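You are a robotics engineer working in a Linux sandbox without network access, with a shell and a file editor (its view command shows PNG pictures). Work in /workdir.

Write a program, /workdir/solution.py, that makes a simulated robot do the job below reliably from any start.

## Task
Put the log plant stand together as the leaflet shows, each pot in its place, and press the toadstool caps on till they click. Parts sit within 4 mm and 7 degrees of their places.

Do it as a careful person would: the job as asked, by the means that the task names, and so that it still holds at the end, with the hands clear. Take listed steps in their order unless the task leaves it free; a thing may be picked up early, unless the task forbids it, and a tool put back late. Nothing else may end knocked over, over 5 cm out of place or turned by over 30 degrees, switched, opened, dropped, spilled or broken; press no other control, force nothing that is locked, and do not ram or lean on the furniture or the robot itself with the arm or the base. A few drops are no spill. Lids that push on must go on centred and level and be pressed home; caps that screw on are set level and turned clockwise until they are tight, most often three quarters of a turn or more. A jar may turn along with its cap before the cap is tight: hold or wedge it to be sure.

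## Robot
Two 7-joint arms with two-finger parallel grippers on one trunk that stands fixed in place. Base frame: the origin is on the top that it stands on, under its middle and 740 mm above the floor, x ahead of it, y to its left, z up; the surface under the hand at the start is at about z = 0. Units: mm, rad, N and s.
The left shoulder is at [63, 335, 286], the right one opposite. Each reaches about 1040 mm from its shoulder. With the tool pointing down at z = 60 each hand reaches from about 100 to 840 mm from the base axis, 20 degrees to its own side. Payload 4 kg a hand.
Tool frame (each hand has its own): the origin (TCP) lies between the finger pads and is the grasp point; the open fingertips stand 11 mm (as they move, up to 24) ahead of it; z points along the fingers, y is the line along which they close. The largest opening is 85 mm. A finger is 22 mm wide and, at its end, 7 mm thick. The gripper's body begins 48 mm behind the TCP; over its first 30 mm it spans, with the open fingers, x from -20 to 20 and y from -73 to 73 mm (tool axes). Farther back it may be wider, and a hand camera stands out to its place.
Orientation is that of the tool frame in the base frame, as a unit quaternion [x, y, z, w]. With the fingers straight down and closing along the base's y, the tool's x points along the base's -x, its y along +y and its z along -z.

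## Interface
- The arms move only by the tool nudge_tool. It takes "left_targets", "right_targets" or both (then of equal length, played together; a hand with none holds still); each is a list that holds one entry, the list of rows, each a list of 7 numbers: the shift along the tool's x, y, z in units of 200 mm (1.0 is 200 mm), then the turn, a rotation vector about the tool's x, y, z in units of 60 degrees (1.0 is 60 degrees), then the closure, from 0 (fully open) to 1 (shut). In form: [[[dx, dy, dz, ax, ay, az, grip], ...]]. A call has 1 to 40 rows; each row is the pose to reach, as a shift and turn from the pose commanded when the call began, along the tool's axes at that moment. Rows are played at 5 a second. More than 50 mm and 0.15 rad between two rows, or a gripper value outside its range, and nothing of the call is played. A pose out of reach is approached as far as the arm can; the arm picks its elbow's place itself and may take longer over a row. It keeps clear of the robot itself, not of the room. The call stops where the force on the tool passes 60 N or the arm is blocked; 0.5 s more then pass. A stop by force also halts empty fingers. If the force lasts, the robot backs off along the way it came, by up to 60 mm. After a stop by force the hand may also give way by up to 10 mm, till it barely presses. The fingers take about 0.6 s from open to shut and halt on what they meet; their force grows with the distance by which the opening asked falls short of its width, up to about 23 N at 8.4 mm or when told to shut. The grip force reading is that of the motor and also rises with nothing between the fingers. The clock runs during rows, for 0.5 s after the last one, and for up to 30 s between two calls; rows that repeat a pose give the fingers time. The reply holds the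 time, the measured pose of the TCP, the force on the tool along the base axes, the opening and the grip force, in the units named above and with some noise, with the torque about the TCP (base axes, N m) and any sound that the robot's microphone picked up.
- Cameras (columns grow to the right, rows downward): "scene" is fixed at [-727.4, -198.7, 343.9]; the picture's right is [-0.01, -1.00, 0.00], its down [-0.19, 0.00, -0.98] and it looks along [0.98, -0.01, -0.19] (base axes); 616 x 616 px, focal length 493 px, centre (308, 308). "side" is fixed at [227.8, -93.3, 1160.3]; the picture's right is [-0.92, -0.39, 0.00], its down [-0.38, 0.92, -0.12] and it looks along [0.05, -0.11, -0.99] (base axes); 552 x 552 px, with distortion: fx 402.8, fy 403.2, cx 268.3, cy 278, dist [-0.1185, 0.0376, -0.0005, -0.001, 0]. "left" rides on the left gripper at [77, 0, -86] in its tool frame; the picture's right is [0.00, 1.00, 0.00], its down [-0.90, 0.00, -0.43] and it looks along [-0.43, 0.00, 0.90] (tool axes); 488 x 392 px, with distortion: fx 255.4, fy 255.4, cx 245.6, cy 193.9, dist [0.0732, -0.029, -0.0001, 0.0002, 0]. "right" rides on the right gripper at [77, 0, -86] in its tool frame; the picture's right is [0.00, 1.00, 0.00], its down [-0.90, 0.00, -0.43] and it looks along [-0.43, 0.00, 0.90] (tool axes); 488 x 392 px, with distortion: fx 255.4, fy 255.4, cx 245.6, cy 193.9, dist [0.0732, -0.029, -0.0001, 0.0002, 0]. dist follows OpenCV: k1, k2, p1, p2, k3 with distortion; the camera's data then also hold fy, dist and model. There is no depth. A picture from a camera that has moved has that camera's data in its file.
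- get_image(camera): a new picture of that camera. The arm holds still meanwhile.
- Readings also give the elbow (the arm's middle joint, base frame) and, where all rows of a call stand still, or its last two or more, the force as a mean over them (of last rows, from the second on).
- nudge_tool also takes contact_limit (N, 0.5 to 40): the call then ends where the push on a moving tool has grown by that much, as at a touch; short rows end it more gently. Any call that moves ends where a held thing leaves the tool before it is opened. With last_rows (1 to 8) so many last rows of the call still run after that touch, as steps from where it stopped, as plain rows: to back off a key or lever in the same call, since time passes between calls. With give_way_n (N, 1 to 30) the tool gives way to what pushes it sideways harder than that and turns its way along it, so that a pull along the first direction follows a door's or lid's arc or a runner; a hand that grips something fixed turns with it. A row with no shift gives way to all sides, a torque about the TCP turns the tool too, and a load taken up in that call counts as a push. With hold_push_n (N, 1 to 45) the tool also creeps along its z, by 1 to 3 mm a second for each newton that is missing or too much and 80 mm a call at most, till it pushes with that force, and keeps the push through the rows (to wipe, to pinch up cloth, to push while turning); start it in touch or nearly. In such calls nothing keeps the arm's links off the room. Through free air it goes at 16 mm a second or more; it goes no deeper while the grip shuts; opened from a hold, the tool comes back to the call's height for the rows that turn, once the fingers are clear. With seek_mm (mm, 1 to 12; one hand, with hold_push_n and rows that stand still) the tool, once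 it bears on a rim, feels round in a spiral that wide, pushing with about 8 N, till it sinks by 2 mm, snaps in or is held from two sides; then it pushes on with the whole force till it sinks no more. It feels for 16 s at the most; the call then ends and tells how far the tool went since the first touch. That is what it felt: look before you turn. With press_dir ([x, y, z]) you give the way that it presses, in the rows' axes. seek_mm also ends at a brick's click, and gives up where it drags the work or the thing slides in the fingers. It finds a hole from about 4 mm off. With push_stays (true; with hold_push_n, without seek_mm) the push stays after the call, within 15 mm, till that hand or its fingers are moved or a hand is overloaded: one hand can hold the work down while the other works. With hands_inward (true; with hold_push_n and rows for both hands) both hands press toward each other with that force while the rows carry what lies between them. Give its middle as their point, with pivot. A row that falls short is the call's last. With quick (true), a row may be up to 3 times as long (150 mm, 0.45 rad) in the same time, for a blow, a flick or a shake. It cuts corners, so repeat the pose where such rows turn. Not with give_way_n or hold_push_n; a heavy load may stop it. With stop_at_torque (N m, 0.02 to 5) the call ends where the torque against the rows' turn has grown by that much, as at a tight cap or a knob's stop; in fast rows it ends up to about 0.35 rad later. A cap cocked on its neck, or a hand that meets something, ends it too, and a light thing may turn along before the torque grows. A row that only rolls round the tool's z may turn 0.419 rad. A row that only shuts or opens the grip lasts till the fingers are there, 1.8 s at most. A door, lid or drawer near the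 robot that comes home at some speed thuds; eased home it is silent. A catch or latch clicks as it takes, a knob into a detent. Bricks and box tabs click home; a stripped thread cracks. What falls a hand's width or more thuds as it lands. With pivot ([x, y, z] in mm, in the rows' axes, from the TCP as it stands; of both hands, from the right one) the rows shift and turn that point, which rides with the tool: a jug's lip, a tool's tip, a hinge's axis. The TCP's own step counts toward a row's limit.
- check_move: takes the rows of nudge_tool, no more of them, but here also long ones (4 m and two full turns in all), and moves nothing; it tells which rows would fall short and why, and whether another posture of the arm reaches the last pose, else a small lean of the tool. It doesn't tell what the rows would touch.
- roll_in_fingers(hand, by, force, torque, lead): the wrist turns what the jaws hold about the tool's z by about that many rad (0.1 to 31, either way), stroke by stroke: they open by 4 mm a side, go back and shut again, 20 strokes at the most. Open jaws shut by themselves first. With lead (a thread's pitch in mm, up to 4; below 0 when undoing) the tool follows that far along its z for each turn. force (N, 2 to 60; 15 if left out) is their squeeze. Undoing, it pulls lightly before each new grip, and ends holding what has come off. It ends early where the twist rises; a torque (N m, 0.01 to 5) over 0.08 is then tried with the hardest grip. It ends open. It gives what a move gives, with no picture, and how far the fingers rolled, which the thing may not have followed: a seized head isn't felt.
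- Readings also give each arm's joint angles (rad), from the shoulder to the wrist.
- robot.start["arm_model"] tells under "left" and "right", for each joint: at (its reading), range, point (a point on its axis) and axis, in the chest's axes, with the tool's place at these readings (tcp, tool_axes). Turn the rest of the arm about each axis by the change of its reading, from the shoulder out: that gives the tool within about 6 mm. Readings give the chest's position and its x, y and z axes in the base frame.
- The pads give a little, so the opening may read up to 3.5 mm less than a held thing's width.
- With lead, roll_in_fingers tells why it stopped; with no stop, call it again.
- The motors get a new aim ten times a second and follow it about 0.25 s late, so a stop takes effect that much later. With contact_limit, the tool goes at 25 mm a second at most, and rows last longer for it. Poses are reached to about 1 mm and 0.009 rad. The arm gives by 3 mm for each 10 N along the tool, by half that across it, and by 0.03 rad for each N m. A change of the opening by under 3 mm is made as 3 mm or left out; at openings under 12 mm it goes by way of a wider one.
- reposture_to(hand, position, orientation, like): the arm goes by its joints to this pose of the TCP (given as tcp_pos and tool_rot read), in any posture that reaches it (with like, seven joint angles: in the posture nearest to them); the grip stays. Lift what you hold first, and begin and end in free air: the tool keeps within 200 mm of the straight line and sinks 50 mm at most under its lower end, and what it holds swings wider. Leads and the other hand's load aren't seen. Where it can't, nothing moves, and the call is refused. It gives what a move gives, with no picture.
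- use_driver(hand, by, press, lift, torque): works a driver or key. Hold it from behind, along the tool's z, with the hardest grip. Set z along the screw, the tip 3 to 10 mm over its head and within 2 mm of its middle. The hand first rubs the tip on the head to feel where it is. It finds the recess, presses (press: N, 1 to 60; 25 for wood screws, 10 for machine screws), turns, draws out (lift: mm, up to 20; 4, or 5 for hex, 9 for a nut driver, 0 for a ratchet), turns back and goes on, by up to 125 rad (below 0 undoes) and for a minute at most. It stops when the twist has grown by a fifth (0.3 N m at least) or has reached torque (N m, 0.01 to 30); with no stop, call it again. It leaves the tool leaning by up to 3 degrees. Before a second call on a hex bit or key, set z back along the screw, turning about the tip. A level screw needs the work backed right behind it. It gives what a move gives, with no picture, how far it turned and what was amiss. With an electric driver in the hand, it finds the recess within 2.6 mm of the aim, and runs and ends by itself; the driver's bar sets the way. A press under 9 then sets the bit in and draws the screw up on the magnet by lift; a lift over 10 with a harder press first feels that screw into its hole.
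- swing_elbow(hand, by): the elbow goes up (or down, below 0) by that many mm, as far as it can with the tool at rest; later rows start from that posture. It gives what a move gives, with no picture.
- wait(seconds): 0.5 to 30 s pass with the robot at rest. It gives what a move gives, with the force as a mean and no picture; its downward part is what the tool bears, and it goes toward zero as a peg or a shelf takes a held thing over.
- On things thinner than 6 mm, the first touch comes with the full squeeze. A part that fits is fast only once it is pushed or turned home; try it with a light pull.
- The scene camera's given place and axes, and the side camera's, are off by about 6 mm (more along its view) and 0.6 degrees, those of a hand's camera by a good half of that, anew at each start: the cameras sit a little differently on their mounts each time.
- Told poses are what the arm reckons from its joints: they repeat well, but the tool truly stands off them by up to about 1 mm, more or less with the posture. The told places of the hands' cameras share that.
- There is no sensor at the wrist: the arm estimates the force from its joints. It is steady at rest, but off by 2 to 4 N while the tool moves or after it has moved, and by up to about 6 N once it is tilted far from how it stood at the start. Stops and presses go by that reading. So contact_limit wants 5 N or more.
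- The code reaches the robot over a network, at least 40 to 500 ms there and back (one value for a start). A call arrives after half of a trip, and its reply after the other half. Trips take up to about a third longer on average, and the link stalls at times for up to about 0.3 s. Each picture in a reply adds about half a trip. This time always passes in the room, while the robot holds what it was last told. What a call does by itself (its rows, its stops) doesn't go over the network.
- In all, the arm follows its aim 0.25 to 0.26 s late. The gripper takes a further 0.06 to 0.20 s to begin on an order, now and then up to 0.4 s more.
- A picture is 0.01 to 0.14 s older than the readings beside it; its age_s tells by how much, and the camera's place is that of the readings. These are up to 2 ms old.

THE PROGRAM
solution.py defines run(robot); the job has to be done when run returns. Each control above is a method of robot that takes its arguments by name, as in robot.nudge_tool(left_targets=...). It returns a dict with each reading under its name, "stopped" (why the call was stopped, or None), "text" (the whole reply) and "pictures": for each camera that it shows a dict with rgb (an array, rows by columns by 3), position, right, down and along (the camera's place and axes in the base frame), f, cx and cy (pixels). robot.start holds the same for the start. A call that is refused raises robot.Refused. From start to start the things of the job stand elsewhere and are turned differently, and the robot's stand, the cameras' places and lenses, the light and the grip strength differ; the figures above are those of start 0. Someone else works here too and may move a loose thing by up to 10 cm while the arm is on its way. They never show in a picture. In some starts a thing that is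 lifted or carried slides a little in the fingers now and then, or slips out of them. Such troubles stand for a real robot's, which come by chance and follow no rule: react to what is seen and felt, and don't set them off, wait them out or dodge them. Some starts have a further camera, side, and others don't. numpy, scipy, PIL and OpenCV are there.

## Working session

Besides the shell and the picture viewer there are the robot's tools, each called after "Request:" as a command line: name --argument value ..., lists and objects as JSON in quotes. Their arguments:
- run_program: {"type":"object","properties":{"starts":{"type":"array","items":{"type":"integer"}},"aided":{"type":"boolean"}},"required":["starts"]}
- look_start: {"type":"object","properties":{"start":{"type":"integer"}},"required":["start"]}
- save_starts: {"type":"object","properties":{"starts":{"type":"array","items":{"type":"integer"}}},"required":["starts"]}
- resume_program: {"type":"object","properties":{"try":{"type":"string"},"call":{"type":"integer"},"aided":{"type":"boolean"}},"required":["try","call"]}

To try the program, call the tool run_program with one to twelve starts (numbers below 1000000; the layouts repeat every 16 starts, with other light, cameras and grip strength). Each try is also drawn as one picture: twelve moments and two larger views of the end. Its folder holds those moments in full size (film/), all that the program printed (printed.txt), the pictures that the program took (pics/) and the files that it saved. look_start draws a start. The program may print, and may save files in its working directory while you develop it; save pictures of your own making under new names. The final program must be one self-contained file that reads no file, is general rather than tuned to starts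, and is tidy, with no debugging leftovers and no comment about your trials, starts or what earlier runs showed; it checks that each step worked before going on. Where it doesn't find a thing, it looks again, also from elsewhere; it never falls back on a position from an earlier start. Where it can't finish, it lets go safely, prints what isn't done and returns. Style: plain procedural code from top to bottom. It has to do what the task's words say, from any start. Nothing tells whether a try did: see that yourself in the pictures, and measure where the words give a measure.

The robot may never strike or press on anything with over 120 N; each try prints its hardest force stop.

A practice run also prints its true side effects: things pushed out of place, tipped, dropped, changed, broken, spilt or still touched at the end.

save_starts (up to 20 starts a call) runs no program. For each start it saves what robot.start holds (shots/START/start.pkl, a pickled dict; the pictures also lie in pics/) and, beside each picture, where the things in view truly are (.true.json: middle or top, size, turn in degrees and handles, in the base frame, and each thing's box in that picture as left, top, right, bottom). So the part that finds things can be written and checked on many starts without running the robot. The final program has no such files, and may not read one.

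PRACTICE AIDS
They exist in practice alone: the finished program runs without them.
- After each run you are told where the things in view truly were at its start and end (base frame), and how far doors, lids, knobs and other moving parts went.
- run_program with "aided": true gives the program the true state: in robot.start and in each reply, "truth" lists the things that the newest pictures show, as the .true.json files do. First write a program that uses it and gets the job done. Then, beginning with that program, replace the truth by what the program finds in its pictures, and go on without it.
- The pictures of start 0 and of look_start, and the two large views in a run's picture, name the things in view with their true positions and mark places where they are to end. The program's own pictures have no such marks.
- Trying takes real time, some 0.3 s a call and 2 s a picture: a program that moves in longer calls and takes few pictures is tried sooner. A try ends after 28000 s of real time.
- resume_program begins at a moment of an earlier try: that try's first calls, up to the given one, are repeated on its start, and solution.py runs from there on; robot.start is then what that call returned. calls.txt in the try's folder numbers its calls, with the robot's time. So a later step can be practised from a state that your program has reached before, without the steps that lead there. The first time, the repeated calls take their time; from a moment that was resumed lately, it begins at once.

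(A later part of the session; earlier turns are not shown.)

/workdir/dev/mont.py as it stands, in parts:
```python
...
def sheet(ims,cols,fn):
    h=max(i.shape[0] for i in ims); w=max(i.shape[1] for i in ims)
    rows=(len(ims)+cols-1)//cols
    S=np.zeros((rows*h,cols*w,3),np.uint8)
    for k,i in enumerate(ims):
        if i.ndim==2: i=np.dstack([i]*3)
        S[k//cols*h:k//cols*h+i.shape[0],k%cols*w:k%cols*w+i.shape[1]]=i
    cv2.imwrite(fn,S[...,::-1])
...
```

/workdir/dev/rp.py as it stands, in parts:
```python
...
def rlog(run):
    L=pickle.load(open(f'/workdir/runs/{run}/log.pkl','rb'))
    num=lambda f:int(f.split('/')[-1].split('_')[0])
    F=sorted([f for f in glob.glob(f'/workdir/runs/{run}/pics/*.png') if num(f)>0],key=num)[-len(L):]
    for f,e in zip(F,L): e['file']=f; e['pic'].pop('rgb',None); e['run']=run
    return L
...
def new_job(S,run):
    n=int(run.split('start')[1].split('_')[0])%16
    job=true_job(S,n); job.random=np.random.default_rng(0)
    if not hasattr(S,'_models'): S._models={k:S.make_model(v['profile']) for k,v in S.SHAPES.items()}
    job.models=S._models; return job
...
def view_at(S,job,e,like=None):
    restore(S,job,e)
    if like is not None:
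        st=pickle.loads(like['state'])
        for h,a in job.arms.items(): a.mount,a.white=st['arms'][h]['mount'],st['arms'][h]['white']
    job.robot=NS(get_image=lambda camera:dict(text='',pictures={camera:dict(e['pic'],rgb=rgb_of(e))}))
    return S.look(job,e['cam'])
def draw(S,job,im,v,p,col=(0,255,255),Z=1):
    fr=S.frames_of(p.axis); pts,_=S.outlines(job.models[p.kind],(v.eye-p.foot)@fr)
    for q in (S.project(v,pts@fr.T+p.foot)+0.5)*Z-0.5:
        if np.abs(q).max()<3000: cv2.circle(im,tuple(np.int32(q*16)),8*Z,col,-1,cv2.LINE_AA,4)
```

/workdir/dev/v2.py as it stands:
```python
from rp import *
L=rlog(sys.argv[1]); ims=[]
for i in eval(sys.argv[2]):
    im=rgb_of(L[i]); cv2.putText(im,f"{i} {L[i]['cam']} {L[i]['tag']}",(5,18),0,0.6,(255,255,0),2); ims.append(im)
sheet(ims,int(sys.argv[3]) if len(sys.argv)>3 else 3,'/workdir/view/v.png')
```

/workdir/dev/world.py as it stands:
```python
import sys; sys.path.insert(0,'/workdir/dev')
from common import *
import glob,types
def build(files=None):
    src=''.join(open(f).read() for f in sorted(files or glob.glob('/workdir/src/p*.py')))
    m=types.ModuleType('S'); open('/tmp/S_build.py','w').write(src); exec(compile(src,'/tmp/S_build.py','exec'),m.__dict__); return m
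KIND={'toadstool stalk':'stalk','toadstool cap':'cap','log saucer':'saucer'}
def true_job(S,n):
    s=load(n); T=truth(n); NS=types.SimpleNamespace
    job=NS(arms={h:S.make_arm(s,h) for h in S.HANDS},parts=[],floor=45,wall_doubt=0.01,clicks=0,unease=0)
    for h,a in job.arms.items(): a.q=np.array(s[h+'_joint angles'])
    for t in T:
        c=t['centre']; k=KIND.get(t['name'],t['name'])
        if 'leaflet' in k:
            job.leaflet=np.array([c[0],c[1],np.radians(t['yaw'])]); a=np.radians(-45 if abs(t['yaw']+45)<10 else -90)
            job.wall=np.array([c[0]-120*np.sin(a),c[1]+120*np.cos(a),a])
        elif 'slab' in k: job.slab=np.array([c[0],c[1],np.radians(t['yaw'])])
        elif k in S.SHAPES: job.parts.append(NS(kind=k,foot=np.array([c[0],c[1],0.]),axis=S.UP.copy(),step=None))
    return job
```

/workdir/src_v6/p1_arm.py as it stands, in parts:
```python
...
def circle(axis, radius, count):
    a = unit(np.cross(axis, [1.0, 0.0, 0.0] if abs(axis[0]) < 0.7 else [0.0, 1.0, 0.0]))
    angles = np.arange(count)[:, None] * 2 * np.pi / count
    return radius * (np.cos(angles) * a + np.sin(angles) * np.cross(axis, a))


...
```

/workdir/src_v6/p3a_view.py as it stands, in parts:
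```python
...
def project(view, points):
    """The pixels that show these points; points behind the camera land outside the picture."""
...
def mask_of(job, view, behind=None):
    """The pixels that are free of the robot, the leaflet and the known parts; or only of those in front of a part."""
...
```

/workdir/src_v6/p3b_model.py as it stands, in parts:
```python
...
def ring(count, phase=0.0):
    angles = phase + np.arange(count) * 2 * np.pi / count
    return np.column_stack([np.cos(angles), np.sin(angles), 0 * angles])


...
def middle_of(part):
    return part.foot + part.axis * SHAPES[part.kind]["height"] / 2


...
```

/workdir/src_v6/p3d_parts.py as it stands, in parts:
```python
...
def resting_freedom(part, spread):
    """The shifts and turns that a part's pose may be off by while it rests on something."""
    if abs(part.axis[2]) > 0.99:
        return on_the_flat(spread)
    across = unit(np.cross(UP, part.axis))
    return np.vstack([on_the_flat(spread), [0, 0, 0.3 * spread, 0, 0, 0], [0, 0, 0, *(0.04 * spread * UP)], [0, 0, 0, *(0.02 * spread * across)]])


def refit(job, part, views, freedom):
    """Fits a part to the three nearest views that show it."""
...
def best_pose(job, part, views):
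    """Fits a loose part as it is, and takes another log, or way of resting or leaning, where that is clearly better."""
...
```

```bash
cd /workdir; grep -v '^$' runs/020_start76/printed.txt | awk '/fetch 1 .* pic 102/{p=1} p' | cut -c1-170 | grep "^>> \(fetch\|seat\|set_down\)\|  way \|contact_limit': 8\|^Setback\|SIGHT\|best moved.*s1.0\|FOUND.*missing \[\]" -A0 | grep -v '^--' | head -90
```

```text
>> fetch 1 ('stalk', 'right', 27) pic 102
  way 0 None cpu 0.0
  way 68 ('right', 'tilt', -30, 'cost', 0.9, 'lift', 90) cpu 0.0
    365 nudge r 741.2 [91.9, -6.0, 29.2] F [-0.5, 0.3, -0.3] gap 0.0 24.7  {'contact_limit': 8}  
  FOUND cpu 2.7 missing [] visited [[ 67. -30.   9.]] hunches [] 
>> fetch 1 ('stalk', 'right', 27) pic 128
  way 0 None cpu 0.0
  way 0 None cpu 0.0
  way 48 ('left', 'tilt', 45, 'cost', -2.9, 'lift', 90) cpu 0.2
    458 nudge l 926.0 [85.9, -10.9, 27.6] F [-3.6, -0.8, 1.0] gap 0.0 23.3  {'contact_limit': 8}  
  FOUND cpu 2.9 missing [] visited [[76. 15.  9.]] hunches [] 
>> fetch 1 ('stalk', 'right', 27) pic 152
  way 0 None cpu 0.0
  way 0 None cpu 0.0
  way 98 ('right', 'tilt', 45, 'cost', -3.4, 'lift', 90) cpu 0.2
    552 nudge r 1124.5 [87.5, -9.7, 27.5] F [-2.1, -1.6, -0.5] gap 0.0 23.8  {'contact_limit': 8}  
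  FOUND cpu 2.8 missing [] visited [[ 64. -39.   7.]] hunches [] 
>> fetch 1 ('stalk', 'right', 27) pic 177
  way 0 None cpu 0.0
  way 0 None cpu 0.0
  way 34 ('left', 'tilt', 45, 'cost', -2.2, 'lift', 90) cpu 0.2
    648 nudge l 1323.0 [83.0, -20.2, 26.9] F [-1.3, -1.3, -2.2] gap 0.0 23.3  {'contact_limit': 8}  
  FOUND cpu 3.0 missing [] visited [[79. 12.  9.]] hunches [] 
>> fetch 1 ('stalk', 'right', 27) pic 201
  way 0 None cpu 0.0
  way 97 ('left', 'tilt', -30, 'cost', -0.4, 'lift', 125) cpu 0.0
    734 nudge l 1501.5 [80.5, 37.7, 30.5] F [-1.5, -1.6, 1.9] gap 0.0 24.1  {'contact_limit': 8}  
  FOUND cpu 2.8 missing [] visited [[63. 51.  8.]] hunches [] 
>> fetch 1 ('stalk', 'right', 27) pic 226
  way 146 ('right', 'tilt', 15, 'cost', 24.6, 'lift', 125) cpu 0.2
    best moved [ 0.4 -0.5 -0.5] stalk mid [64. 51.  9.] tilt 97 e0.70 c0.42 s1.0 err [ 0.7  1.4 -0.3] tilt 97
  SIGHT changed stalk mid [81. 60.  7.] tilt 94 e0.70 c0.72 s3.0 err [18.4 10.3 -1.5] tilt 97
>> fetch 1 ('stalk', 'right', 27) pic 228
  way 31 ('right', 'tilt', 45, 'cost', 12.2, 'lift', 125) cpu 0.1
  SIGHT changed stalk mid [64. 51.  9.] tilt 97 e0.70 c0.72 s3.0 err [ 0.9  1.3 -0.4] tilt 97
>> fetch 1 ('stalk', 'right', 27) pic 229
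  way 146 ('right', 'tilt', 15, 'cost', 24.8, 'lift', 125) cpu 0.1
    best moved [-0.3  0.5 -0.3] stalk mid [64. 52.  8.] tilt 95 e0.72 c0.38 s1.0 err [ 0.6  1.8 -0.7] tilt 97
  SIGHT changed stalk mid [81. 60.  7.] tilt 97 e0.70 c0.72 s3.0 err [18.2 10.5 -2.2] tilt 97
>> fetch 1 ('stalk', 'right', 27) pic 231
  way 31 ('right', 'tilt', 45, 'cost', 13.6, 'lift', 125) cpu 0.1
  SIGHT changed stalk mid [64. 52.  6.] tilt 100 e0.70 c0.72 s3.0 err [ 1.   1.7 -2.8] tilt 97
>> fetch 1 ('stalk', 'right', 27) pic 232
  way 146 ('right', 'tilt', 15, 'cost', 26.3, 'lift', 125) cpu 0.1
    best moved [ 0.   0.9 -0.3] stalk mid [64. 53.  6.] tilt 100 e0.69 c0.34 s1.0 err [ 1.   2.6 -3.1] tilt 97
  SIGHT changed stalk mid [81. 58.  9.] tilt 99 e0.70 c0.72 s3.0 err [18.2  8.2 -0.3] tilt 97
>> fetch 1 ('stalk', 'right', 27) pic 234
  way 0 None cpu 0.0
  way 85 ('right', 'tilt', 30, 'cost', -12.3, 'lift', 90) cpu 0.0
    863 nudge r 1760.1 [70.1, 81.6, 28.1] F [-0.7, -1.5, -1.1] gap 0.0 24.2  {'contact_limit': 8}  
  FOUND cpu 2.3 missing [] visited [[45. 60. 10.]] hunches [] 
>> fetch 1 ('stalk', 'right', 27) pic 259
  way 0 None cpu 0.0
  way 39 ('right', 'tilt', -15, 'cost', -2.9, 'lift', 90) cpu 0.1
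    960 nudge r 1968.0 [74.1, 57.9, 28.9] F [-3.0, 0.2, 0.1] gap 0.0 24.3  {'contact_limit': 8}  
  FOUND cpu 3.1 missing [] visited [[91. 50.  9.]] hunches [] 
>> fetch 1 ('stalk', 'right', 27) pic 285
  way 331 ('right', 'tilt', 0, 'cost', 21.3, 'lift', 125) cpu 0.2
    best moved [-0.1  0.7 -0.2] stalk mid [91. 51.  9.] tilt 96 e0.49 c0.58 s1.0 err [ 0.1  1.8 -0.3] tilt 97
Setback: the stalk is not where it was
  FOUND cpu 2.9 missing [] visited [[90. 50.  9.]] hunches [] 
>> fetch 1 ('stalk', 'right', 27) pic 312
  way 317 ('right', 'tilt', 0, 'cost', 21.3, 'lift', 125) cpu 0.3
    best moved [ 0.1  0.9 -0.1] stalk mid [91. 50. 10.] tilt 97 e0.69 c0.81 s1.0 err [-0.1  1.4  0.6] tilt 97
    best moved [0.4 0.4 0. ] stalk mid [91. 51. 10.] tilt 95 e0.74 c0.34 s1.0 err [0.3 1.9 0.7] tilt 97
    best moved [-0.2 -0.5  0.4] stalk mid [91. 50. 10.] tilt 96 e0.90 c0.07 s1.0 err [0.1 1.4 1. ] tilt 97
>> set_down pic 316
  way 364 ('right', 'tilt', 75, 'cost', 3.3, 'lift', 90) cpu 0.5
    best moved [-13.6  -3.8   0. ] stalk mid [  -2. -157.   22.] tilt 0 e0.66 c0.77 s1.0 err [-0.1  0.1  0. ] tilt 0
  SIGHT changed stalk mid [  -2. -157.   22.] tilt 0 err [-0.1  0.1  0. ] tilt 0
>> fetch 2 ('cap', 'left', 63) pic 318
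  way 840 ('right', 'tilt', 0, 'cost', 2.8, 'lift', 90) cpu 0.6
    best moved [ 0.9 -0.   0. ] cap mid [257. 102.  10.] tilt 0 e1.37 c0.62 s1.0 err [ 1.4  0.4 -0. ] tilt 0
    best moved [0.  0.5 0. ] cap mid [257. 103.  10.] tilt 0 e1.38 c0.66 s1.0 err [ 1.4  0.8 -0. ] tilt 0
    best moved [-0.2 -0.1  0. ] cap mid [257. 103.  10.] tilt 0 e1.31 c0.65 s1.0 err [ 1.2  0.7 -0. ] tilt 0
>> seat 2 right pic 322
  way 442 ('right', 'tilt', 0, 'cost', 1.4, 'lift', 90) cpu 0.0
  way 900 ('right', 'tilt', 0, 'cost', 1.7, 'lift', 90) cpu 0.0
>> fetch 4 ('short log', 'short', 27) pic 327
  way 748 ('right', 'tilt', 0, 'cost', 2.7, 'lift', 90) cpu 0.0
    best moved [-0.   0.3  0. ] short log mid [187.  54.  25.] tilt 0 e1.24 c0.91 s1.0 err [0.4 1.1 0.5] tilt 0
    best moved [0.7 0.2 0. ] short log mid [188.  54.  25.] tilt 0 e1.28 c0.90 s1.0 err [1.1 1.3 0.5] tilt 0
    best moved [-0.  -0.3  0. ] short log mid [188.  54.  25.] tilt 0 e1.30 c0.75 s1.0 err [1.1 0.9 0.5] tilt 0
>> seat 4 right pic 331
  way 330 ('right', 'tilt', 0, 'cost', 1.5, 'lift', 90) cpu 0.0
>> fetch 5 ('medium log', 'medium', 27) pic 335
  way 147 ('right', 'tilt', -30, 'cost', 4.5, 'lift', 90) cpu 0.1
>> seat 5 right pic 339
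  way 242 ('right', 'tilt', -30, 'cost', 0.6, 'lift', 90) cpu 0.9
>> fetch 6 ('tall log', 'tall', 27) pic 343
```

```bash
cd /workdir; grep -v '^$' runs/020_start77/printed.txt | awk '/fetch 9 .* pic 245/{p=1} p' | cut -c1-170 | grep "^>> \(fetch\|seat\|set_down\)\|  way \|contact_limit': 8\|^Setback\|SIGHT\|best moved.*saucer\|FOUND.*missing \[\]\|thud" -A0 | grep -v '^--' | head -50; cd dev; python v2.py ../runs/020_start77 "[195,196,197,198,199]" 5
```

```text
>> fetch 9 ('saucer', 'tall', 137) pic 245
  way 86 ('right', 'tilt', 75, 'cost', 39.1, 'lift', 90) cpu 0.3
    best moved [-0.1 -0.3  0. ] saucer mid [  93. -401.   11.] tilt 180 e0.91 c0.91 s0.9 err [0.3 0.3 0.4] tilt 180
    best moved [0.2 0.  0. ] saucer mid [  93. -401.   11.] tilt 180 e1.08 c0.91 s1.0 err [0.4 0.3 0.4] tilt 180
Setback: stopped in row 9 (right hand): the force on the tool changed by as much as was asked; the commanded pose now lies on the row's line, as far along as the tool got
    best moved [0.1 0.  0.4] saucer mid [  93. -400.   11.] tilt 180 e1.27 c0.64 s2.6 err [-0.3  0.6  0.4] tilt 180
    best moved [ 0.2 -0.3  0.4] saucer mid [  93. -400.   11.] tilt 180 e1.31 c0.80 s2.9 err [-0.4  0.8  0.4] tilt 180
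  FOUND cpu 4.3 missing [] visited [[  93. -400.   11.]] hunches [] 
>> fetch 9 ('saucer', 'tall', 137) pic 268
  way 84 None cpu 3.6
  way 0 None cpu 0.0
  way 86 ('right', 'tilt', -45, 'cost', -5.9, 'lift', 90) cpu 0.0
    990 nudge r 1586.1 [93.9, -415.1, 27.8] F [-1.7, 1.2, 2.1] gap 0.0 21.8  {'contact_limit': 8} ['heard: thud, thud'] 
    best moved [0. 0. 0.] saucer mid [-181.  287.   11.] tilt 180 e0.83 c0.23 s3.0 err [-433.7  396.7 -101.6] tilt 0
    best moved [0.  0.2 0. ] saucer mid [-181.  287.   11.] tilt 180 e0.83 c0.23 s3.0 err [-433.7  396.7 -101.6] tilt 0
    best moved [-4.  15.5 -0.2] saucer mid [ 314. -194.   55.] tilt 99 e0.51 c0.39 s0.3 err [-29.4 -97.8 -22.8] tilt 0
    best moved [-5.1 16.2 -1.3] saucer mid [ 313. -193.   54.] tilt 98 e0.59 c0.64 s0.3 err [-30.2 -97.1 -23.9] tilt 0
    best moved [0.  0.3 0. ] saucer mid [-181.  287.   11.] tilt 180 e0.83 c0.23 s3.0 err [-433.7  396.8 -101.6] tilt 0
    best moved [-2.7 14.5  1.4] saucer mid [ 315. -195.   57.] tilt 81 e0.21 c0.76 s0.7 err [-27.9 -98.8 -21.1] tilt 0
    best moved [0.  0.4 0. ] saucer mid [-181.  287.   11.] tilt 180 e0.83 c0.23 s3.0 err [-433.7  396.8 -101.6] tilt 0
    best moved [-6.9 16.2 -1.8] saucer mid [ 310. -193.   54.] tilt 97 e0.52 c0.59 s0.3 err [-32.6 -97.  -24.2] tilt 0
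    best moved [-0. -0.  0.] saucer mid [-181.  287.   11.] tilt 180 e0.83 c0.23 s3.0 err [-433.7  396.7 -101.6] tilt 0
    best moved [-1.4 14.   1.5] saucer mid [ 316. -195.   57.] tilt 84 e0.43 c0.70 s0.7 err [-27.5 -99.2 -21.2] tilt 0
    best moved [0. 0. 0.] saucer mid [-181.  287.   11.] tilt 180 e0.83 c0.23 s3.0 err [-433.7  396.8 -101.6] tilt 0
    best moved [0.  0.1 0. ] saucer mid [-181.  287.   11.] tilt 180 e0.83 c0.23 s3.0 err [-433.7  396.8 -101.6] tilt 0
    best moved [-11.6  -2.5 -17.4] saucer mid [352. -81.  38.] tilt 180 e0.46 c0.64 s0.5 err [  8.6  14.9 -39.6] tilt 0
    best moved [-0. -0.  0.] saucer mid [-181.  287.   11.] tilt 180 e0.83 c0.23 s3.0 err [-433.7  396.7 -101.6] tilt 0
    best moved [  5.  -18.4  -1.4] saucer mid [359. -96.  55.] tilt 84 e0.28 c0.36 s0.3 err [ 15.7   0.4 -22.9] tilt 0
    best moved [0.  0.1 0. ] saucer mid [-180.  286.   11.] tilt 180 e0.81 c0.19 s3.0 err [-433.3  396.5 -101.6] tilt 0
    best moved [-0.1 -0.1  0. ] saucer mid [-180.  286.   11.] tilt 180 e0.81 c0.19 s3.0 err [-433.4  396.3 -101.6] tilt 0
    best moved [-0.1 -0.   0. ] saucer mid [-180.  286.   11.] tilt 180 e0.81 c0.19 s3.0 err [-433.4  396.4 -101.6] tilt 0
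    best moved [-10.4 -12.9  18.9] saucer mid [ 357. -103.   57.] tilt 81 e0.81 c0.62 s0.3 err [ 13.5  -7.1 -21.1] tilt 0
    best moved [14.3 -3.8 -0.8] saucer mid [368. -79.  55.] tilt 93 e0.45 c0.61 s0.7 err [ 24.9  16.6 -22.8] tilt 0
    best moved [-7.5  3.2  0.4] saucer mid [ 318. -196.   38.] tilt 180 e0.64 c0.84 s0.3 err [-24.9 -99.8 -39.6] tilt 0
    best moved [-12.  -12.9  16.5] saucer mid [ 355. -103.   55.] tilt 81 e0.87 c0.64 s0.3 err [ 11.9  -7.  -23.5] tilt 0
    best moved [-0.1  0.1  0. ] saucer mid [-180.  286.   11.] tilt 180 e0.82 c0.21 s3.0 err [-433.4  396.5 -101.6] tilt 0
    best moved [-0.   0.1  0. ] saucer mid [-180.  286.   11.] tilt 180 e0.82 c0.20 s3.0 err [-433.3  396.5 -101.6] tilt 0
    best moved [-0.1  0.2  0. ] saucer mid [-180.  286.   11.] tilt 180 e0.82 c0.21 s3.0 err [-433.4  396.5 -101.6] tilt 0
    best moved [-0.2  0.1  0. ] saucer mid [-180.  286.   11.] tilt 180 e0.82 c0.21 s3.0 err [-433.4  396.5 -101.6] tilt 0
    best moved [-0.2 -0.   0. ] saucer mid [-180.  286.   11.] tilt 180 e0.82 c0.21 s3.0 err [-433.4  396.4 -101.6] tilt 0
    best moved [ 1.  11.8 19.1] saucer mid [366. -89.  57.] tilt 79 e0.50 c0.58 s1.1 err [ 23.    7.2 -20.9] tilt 0
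    best moved [-0.1  0.2  0. ] saucer mid [-180.  287.   11.] tilt 180 e0.82 c0.20 s3.0 err [-433.4  396.5 -101.6] tilt 0
    best moved [ 2.9 10.4 17.9] saucer mid [368. -90.  56.] tilt 81 e0.54 c0.56 s1.2 err [ 24.9   5.8 -22.1] tilt 0
    best moved [-0.1  0.2  0. ] saucer mid [-180.  287.   11.] tilt 180 e0.82 c0.20 s3.0 err [-433.4  396.5 -101.6] tilt 0
    best moved [ 5.7  4.9 16.2] saucer mid [371. -96.  54.] tilt 79 e0.36 c0.60 s1.4 err [ 27.7   0.1 -23.8] tilt 0
    best moved [-0.1  0.2  0. ] saucer mid [-180.  287.   11.] tilt 180 e0.82 c0.20 s3.0 err [-433.4  396.5 -101.6] tilt 0
    best moved [ 2.4 11.2 18.9] saucer mid [367. -89.  57.] tilt 80 e0.51 c0.54 s1.2 err [ 24.4   6.6 -21.1] tilt 0
    best moved [-0.1  0.2  0. ] saucer mid [-180.  286.   11.] tilt 180 e0.82 c0.21 s3.0 err [-433.4  396.5 -101.6] tilt 0
    best moved [-9.9 -7.5 17.4] saucer mid [ 355. -108.   55.] tilt 70 e0.73 c0.38 s0.4 err [ 12.2 -12.3 -22.6] tilt 0
>> fetch 10 ('blue pot', 'short', 81) pic 393
```

View /workdir/view/v.png

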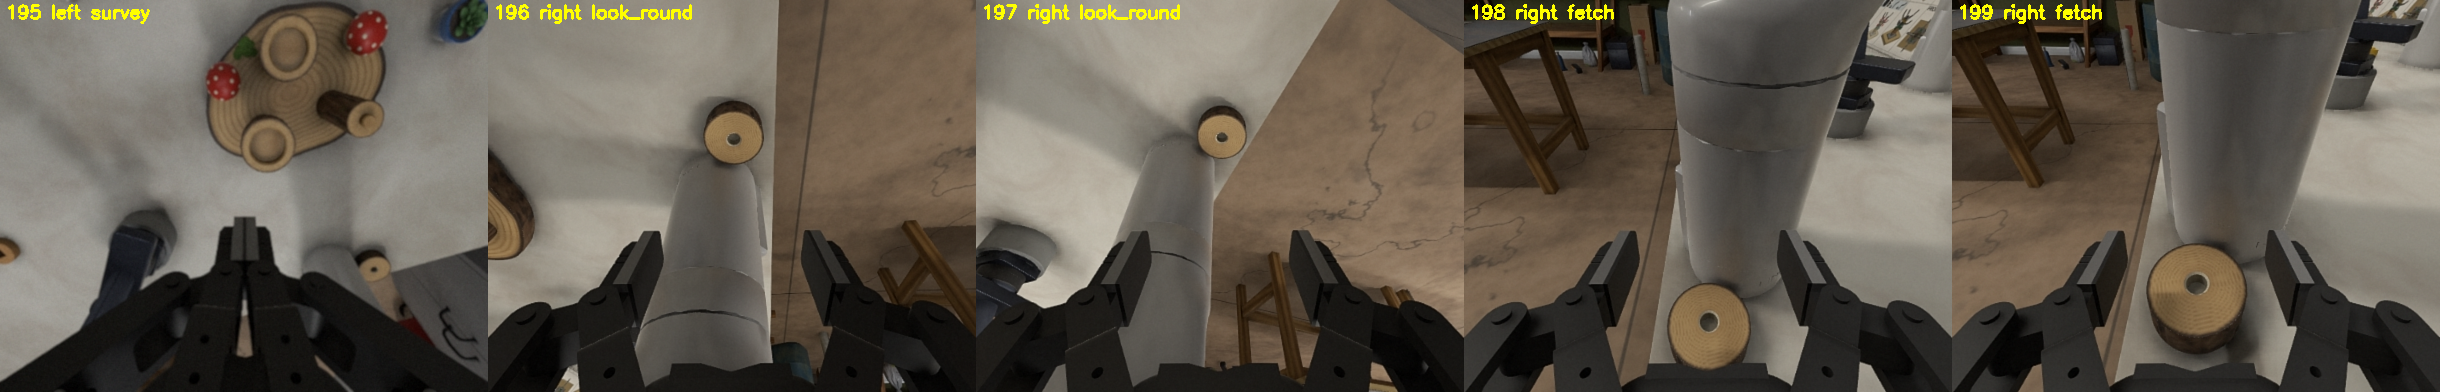

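```bash
cd /workdir/dev; cat > h8.py <<'EOF'
"""replay sight on pictures: python h8.py run idx..."""
from rp import *
S=build(); run=sys.argv[1]; L=rlog(run); job=new_job(S,run); ims=[]
for i in map(int,sys.argv[2:]):
    v=view_at(S,job,L[i]); arm=job.arms[L[i]['cam']]
    part=min([p for p in job.parts if p.step is None],key=lambda p:np.linalg.norm((S.middle_of(p)-arm.position)[:2]))
    first=S.refit(job,part,[v],S.resting_freedom(part,4)); best=S.best_pose(job,part,[v])
    for n,f in (('was',part),('first',first),('best',best)): print(i,n,f.kind,S.middle_of(f).round(1),f.axis,*(['e %.2f c %.2f s %.2f'%(f.edges,f.colours,f.seen)] if n!='was' else []))
    Z=2; im=cv2.resize(v.rgb,None,fx=Z,fy=Z,interpolation=cv2.INTER_CUBIC); m=cv2.resize(S.mask_of(job,v,part),None,fx=Z,fy=Z)
    im[...,2]=np.where(m<0.5,np.minimum(im[...,2].astype(int)+50,255),im[...,2])
    draw(S,job,im,v,first,(0,255,0),Z); draw(S,job,im,v,best,(255,0,0),Z); ims.append(im[100:700,200:800].copy())
sheet(ims,3,'/workdir/view/v.png')
EOF
python h8.py 020_start76 226 227 230 233 285 286
```

```text
226 was stalk [63.2 51.9  9.2] [-0.54 -0.83 -0.11]
226 first stalk [63.6 51.4  9. ] [-0.53 -0.84 -0.1 ] e 0.70 c 0.41 s 0.96
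226 best stalk [63.7 51.4  8.8] [-0.53 -0.84 -0.1 ] e 0.70 c 0.41 s 0.96
227 was stalk [63.7 51.4  8.7] [-0.54 -0.84 -0.11]
227 first stalk [63.2 51.7  8.6] [-0.55 -0.83 -0.08] e 0.36 c -0.00 s 0.72
227 best stalk [81.  59.2  9.4] [ 0.92 -0.35 -0.14] e 0.53 c 0.10 s 0.68
230 was stalk [63.6 51.8  8.3] [-0.54 -0.84 -0.1 ]
230 first stalk [63.5 52.   8.3] [-0.54 -0.84 -0.09] e 0.38 c -0.05 s 0.73
230 best stalk [79.3 63.5  7. ] [ 0.96 -0.15 -0.24] e 0.48 c -0.03 s 0.75
233 was stalk [64.  52.6  5.9] [-0.54 -0.83 -0.17]
233 first stalk [63.7 54.4  5.1] [-0.58 -0.79 -0.21] e 0.45 c 0.02 s 0.81
233 best stalk [81.3 58.4  8.3] [ 0.89 -0.43 -0.15] e 0.59 c 0.21 s 0.69
285 was stalk [91.1 50.1  8.9] [-0.51 -0.86 -0.1 ]
285 first stalk [91.  50.7  8.6] [-0.53 -0.85 -0.08] e 0.48 c 0.58 s 0.98
285 best stalk [91.1 50.9  8.5] [-0.53 -0.84 -0.09] e 0.49 c 0.58 s 0.98
286 was stalk [91.1 50.8  8.7] [-0.53 -0.84 -0.1 ]
286 first stalk [92.1 50.4  9. ] [-0.52 -0.85 -0.05] e 0.11 c -0.84 s 0.67
286 best stalk [114.2  51.5  10.9] [-0.08  0.98 -0.19] e 0.37 c -0.76 s 0.77
```

View /workdir/view/v.png

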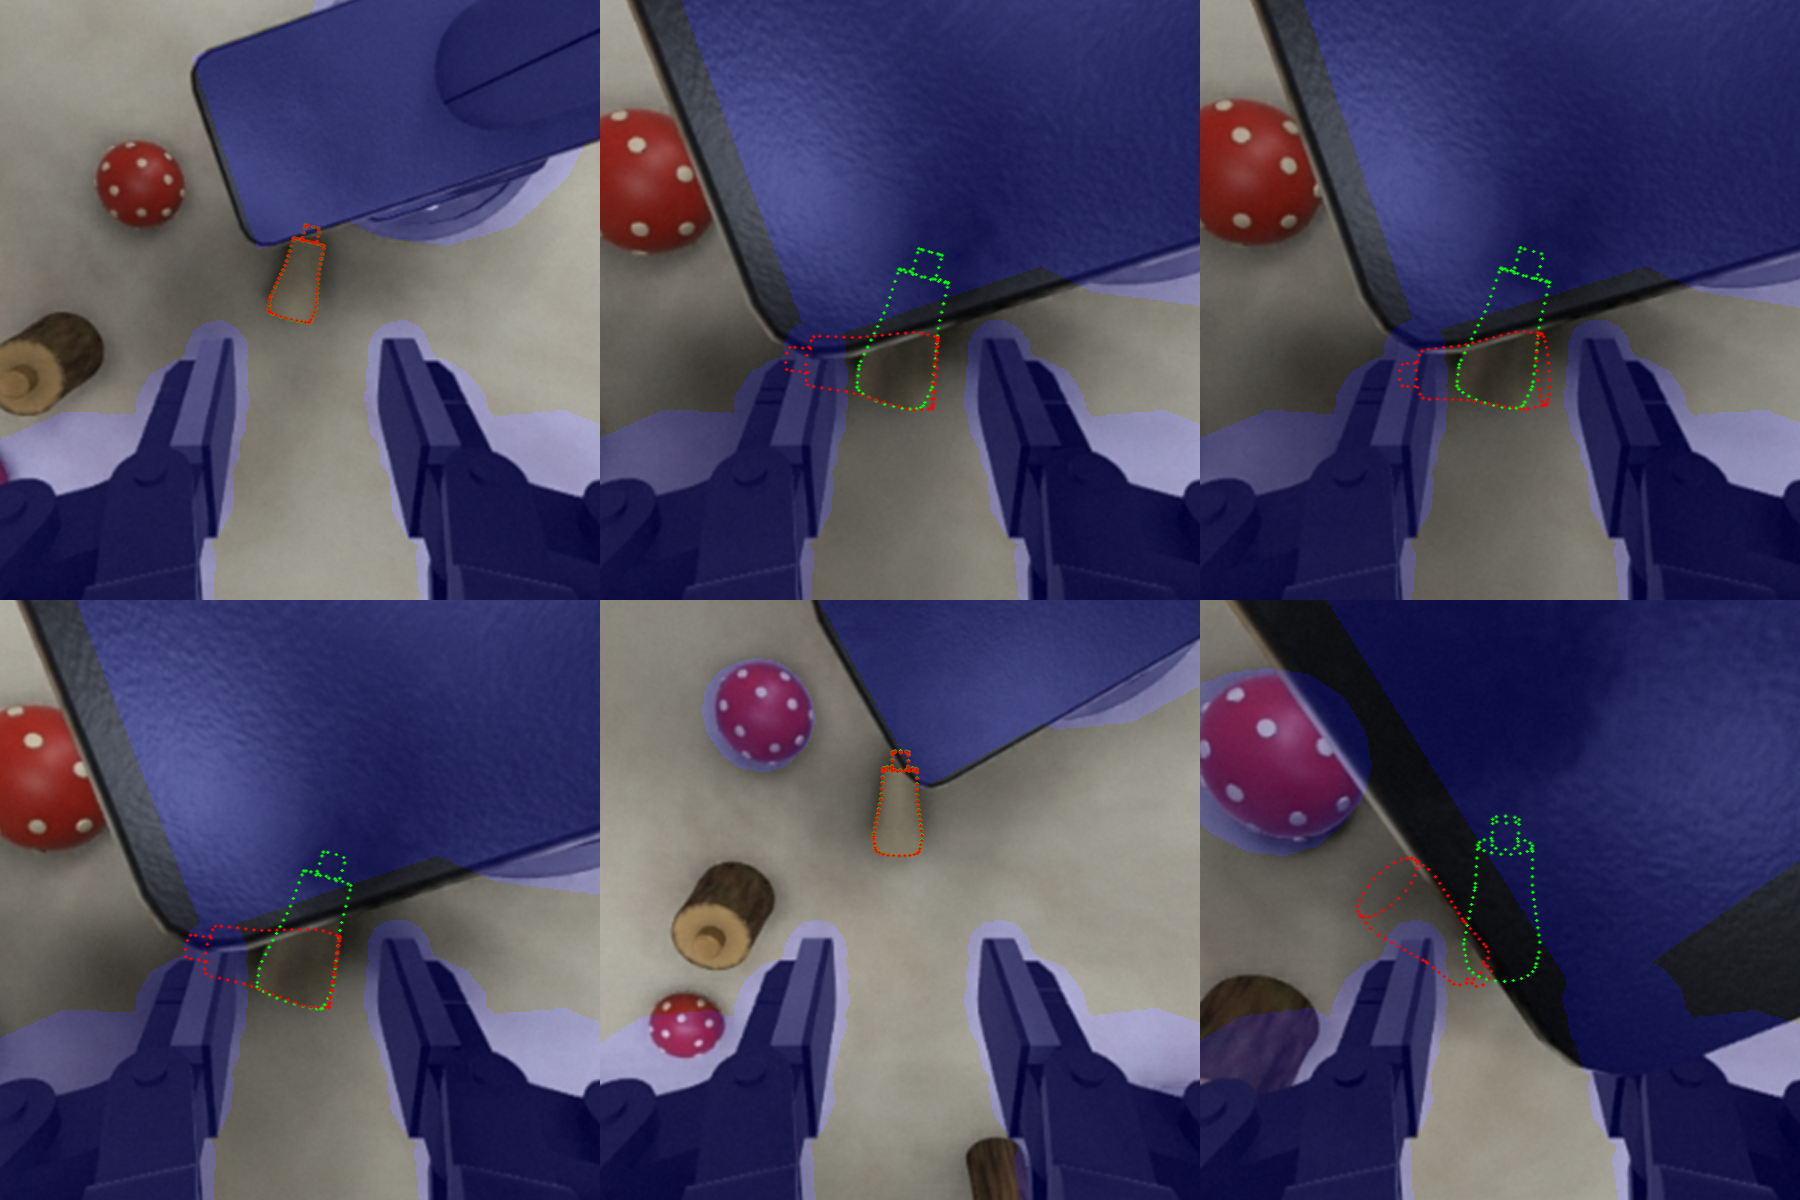

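```bash
cd /workdir/dev; cat > h9.py <<'EOF'
from rp import *
S=build(); run=sys.argv[1]; L=rlog(run); job=new_job(S,run); ims=[]
def rect(x0,x1,y,z): 
    t=np.linspace(0,1,60)[:,None]; c=np.array([(x0,-y,z),(x1,-y,z),(x1,y,z),(x0,y,z),(x0,-y,z)],float)
    return np.vstack([a+t*(b-a) for a,b in zip(c,c[1:])])
for i in map(int,sys.argv[2:]):
    v=view_at(S,job,L[i]); Z=2; im=cv2.resize(v.rgb,None,fx=Z,fy=Z,interpolation=cv2.INTER_CUBIC); im=np.uint8(255*(im/255.)**0.6)
    print(i,v.eye)
    for P,col in ((rect(-120,72,28,95),(0,255,0)),(rect(-122,74,30,97),(255,0,0)),(rect(-120,72,28,72),(0,255,255))):
        seen=(P-v.eye)@v.axes; P=P[np.hypot(seen[:,0],seen[:,1])<1.4*seen[:,2]]
        for q in (S.project(v,P)+0.5)*Z-0.5: cv2.circle(im,tuple(np.int32(q*16)),16,col,-1,cv2.LINE_AA,4)
    ims.append(im[:600,100:900].copy())
sheet(ims,2,'/workdir/view/v.png')
EOF
python h9.py 020_start76 226 227 285 286
```

```text
226 [ 58.49  14.95 247.72]
227 [ 57.89  14.26 153.6 ]
285 [ 62.38  -7.17 232.27]
286 [ 63.29  -6.61 137.77]
```

View /workdir/view/v.png

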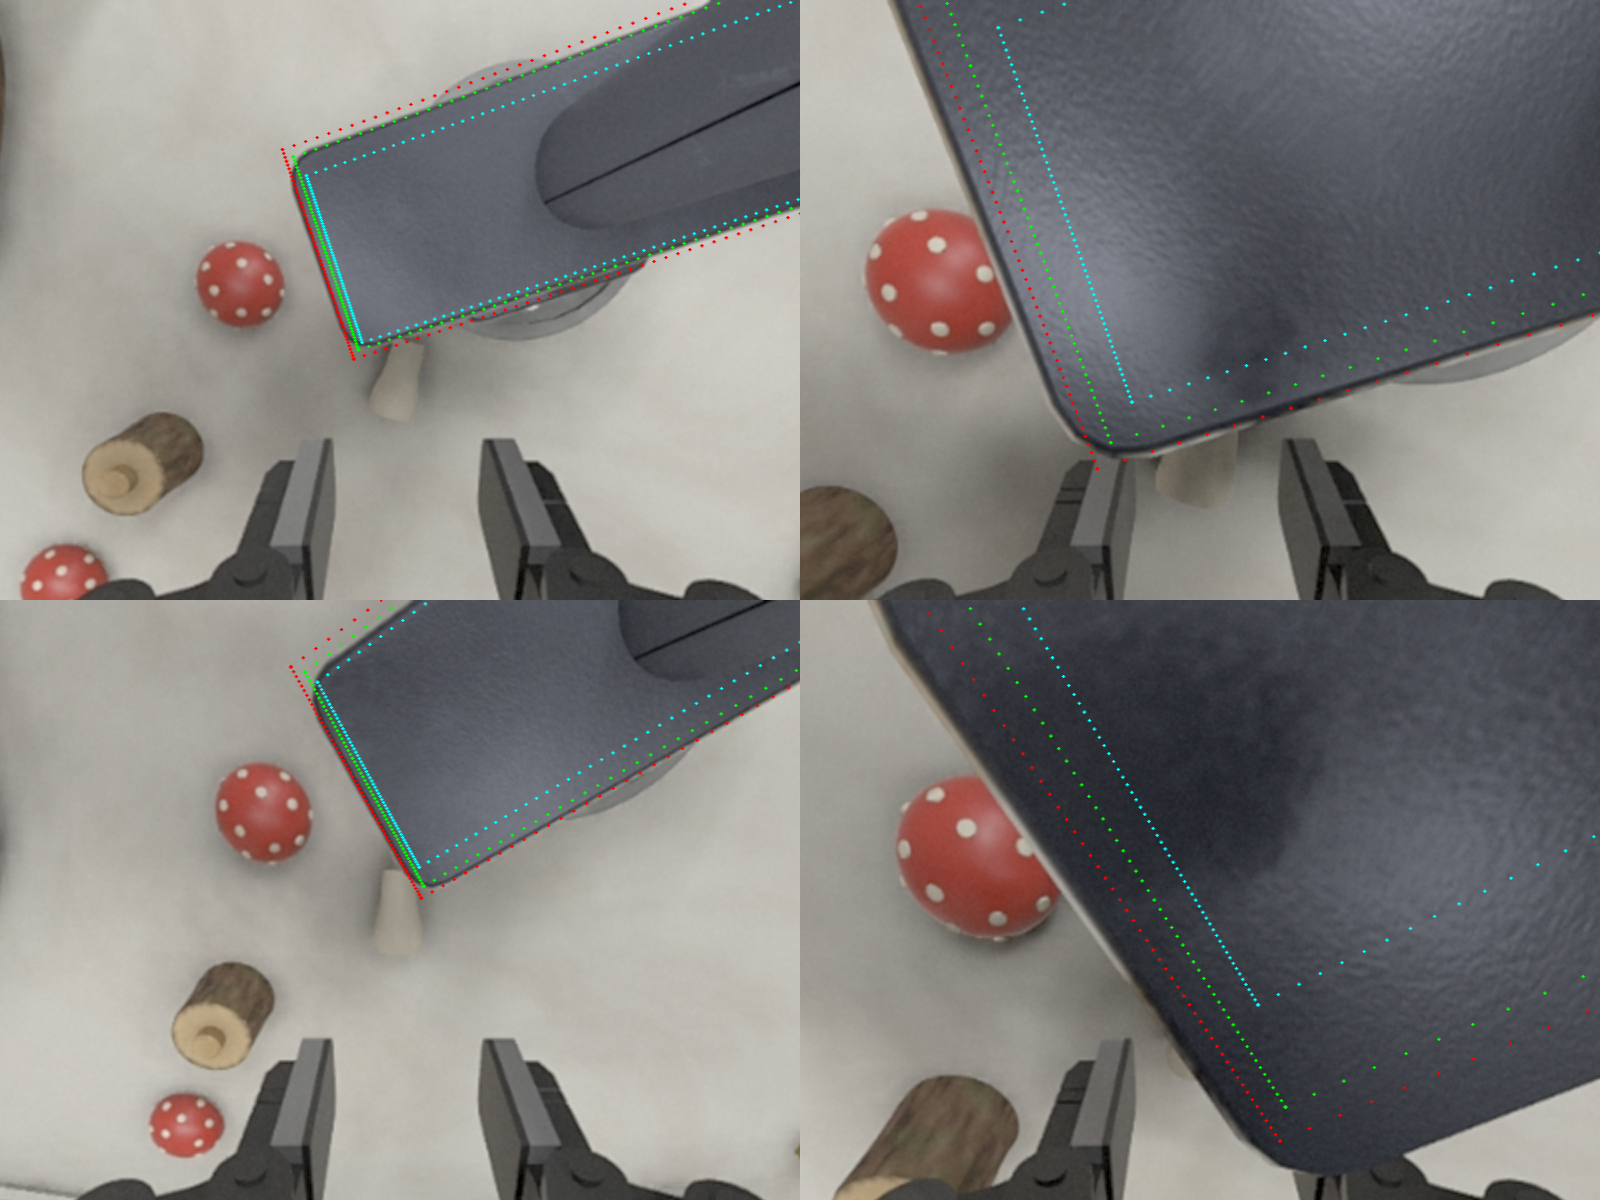

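```bash
cd /workdir/dev; cat > h10.py <<'EOF'
from rp import *
S=build(); ims=[]
def rect(x0,x1,y,z): 
    t=np.linspace(0,1,40)[:,None]; c=np.array([(x0,-y,z),(x1,-y,z),(x1,y,z),(x0,y,z),(x0,-y,z)],float)
    return np.vstack([a+t*(b-a) for a,b in zip(c,c[1:])])
for run in ('020_start76','020_start72','020_start66','020_start74'):
    L=rlog(run); job=new_job(S,run); C=[]
    for i,e in enumerate(L):
        if e['cam'] not in S.HANDS or i<30: continue
        p=e['pic']; d=np.array([20,0,90])-p['position']; r=np.linalg.norm(d)
        if r<330 and d@p['along']/r>0.8 and d@p['down']/r<0.1: C.append((p['position'][2],i))
    for _,i in sorted(C)[:2]:
        v=view_at(S,job,L[i]); Z=3; im=cv2.resize(v.rgb,None,fx=Z,fy=Z,interpolation=cv2.INTER_CUBIC); im=np.uint8(255*(im/255.)**0.6)
        print(run,i,v.eye)
        for P,col in ((rect(-120,75,28,104),(255,0,0)),(rect(-120,75,28,80),(0,255,255)),(np.vstack([50*S.ring(50),50*S.ring(50)+72*S.UP]),(0,255,0))):
            seen=(P-v.eye)@v.axes; P=P[np.hypot(seen[:,0],seen[:,1])<1.4*seen[:,2]]
            for q in (S.project(v,P)+0.5)*Z-0.5: cv2.circle(im,tuple(np.int32(q*16)),20,col,-1,cv2.LINE_AA,4)
        c=np.int32(S.project(v,np.array([[10,0,70.]]))[0]*Z); x=np.clip(c[0]-330,0,im.shape[1]-660); y=np.clip(c[1]-260,0,im.shape[0]-520)
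        ims.append(im[y:y+520,x:x+660].copy())
sheet(ims,3,'/workdir/view/v.png')
EOF
python h10.py
```

```text
020_start76 233 [ 57.63  15.96 152.06]
020_start76 230 [ 59.68  14.53 153.14]
020_start72 124 [ 82.2  -14.6  228.61]
020_start72 247 [ -22.48 -134.26  380.35]
020_start66 168 [-133.19 -150.88  284.85]
020_start66 102 [ 53.78  -8.27 378.8 ]
020_start74 227 [141.49  -7.77 377.09]
```

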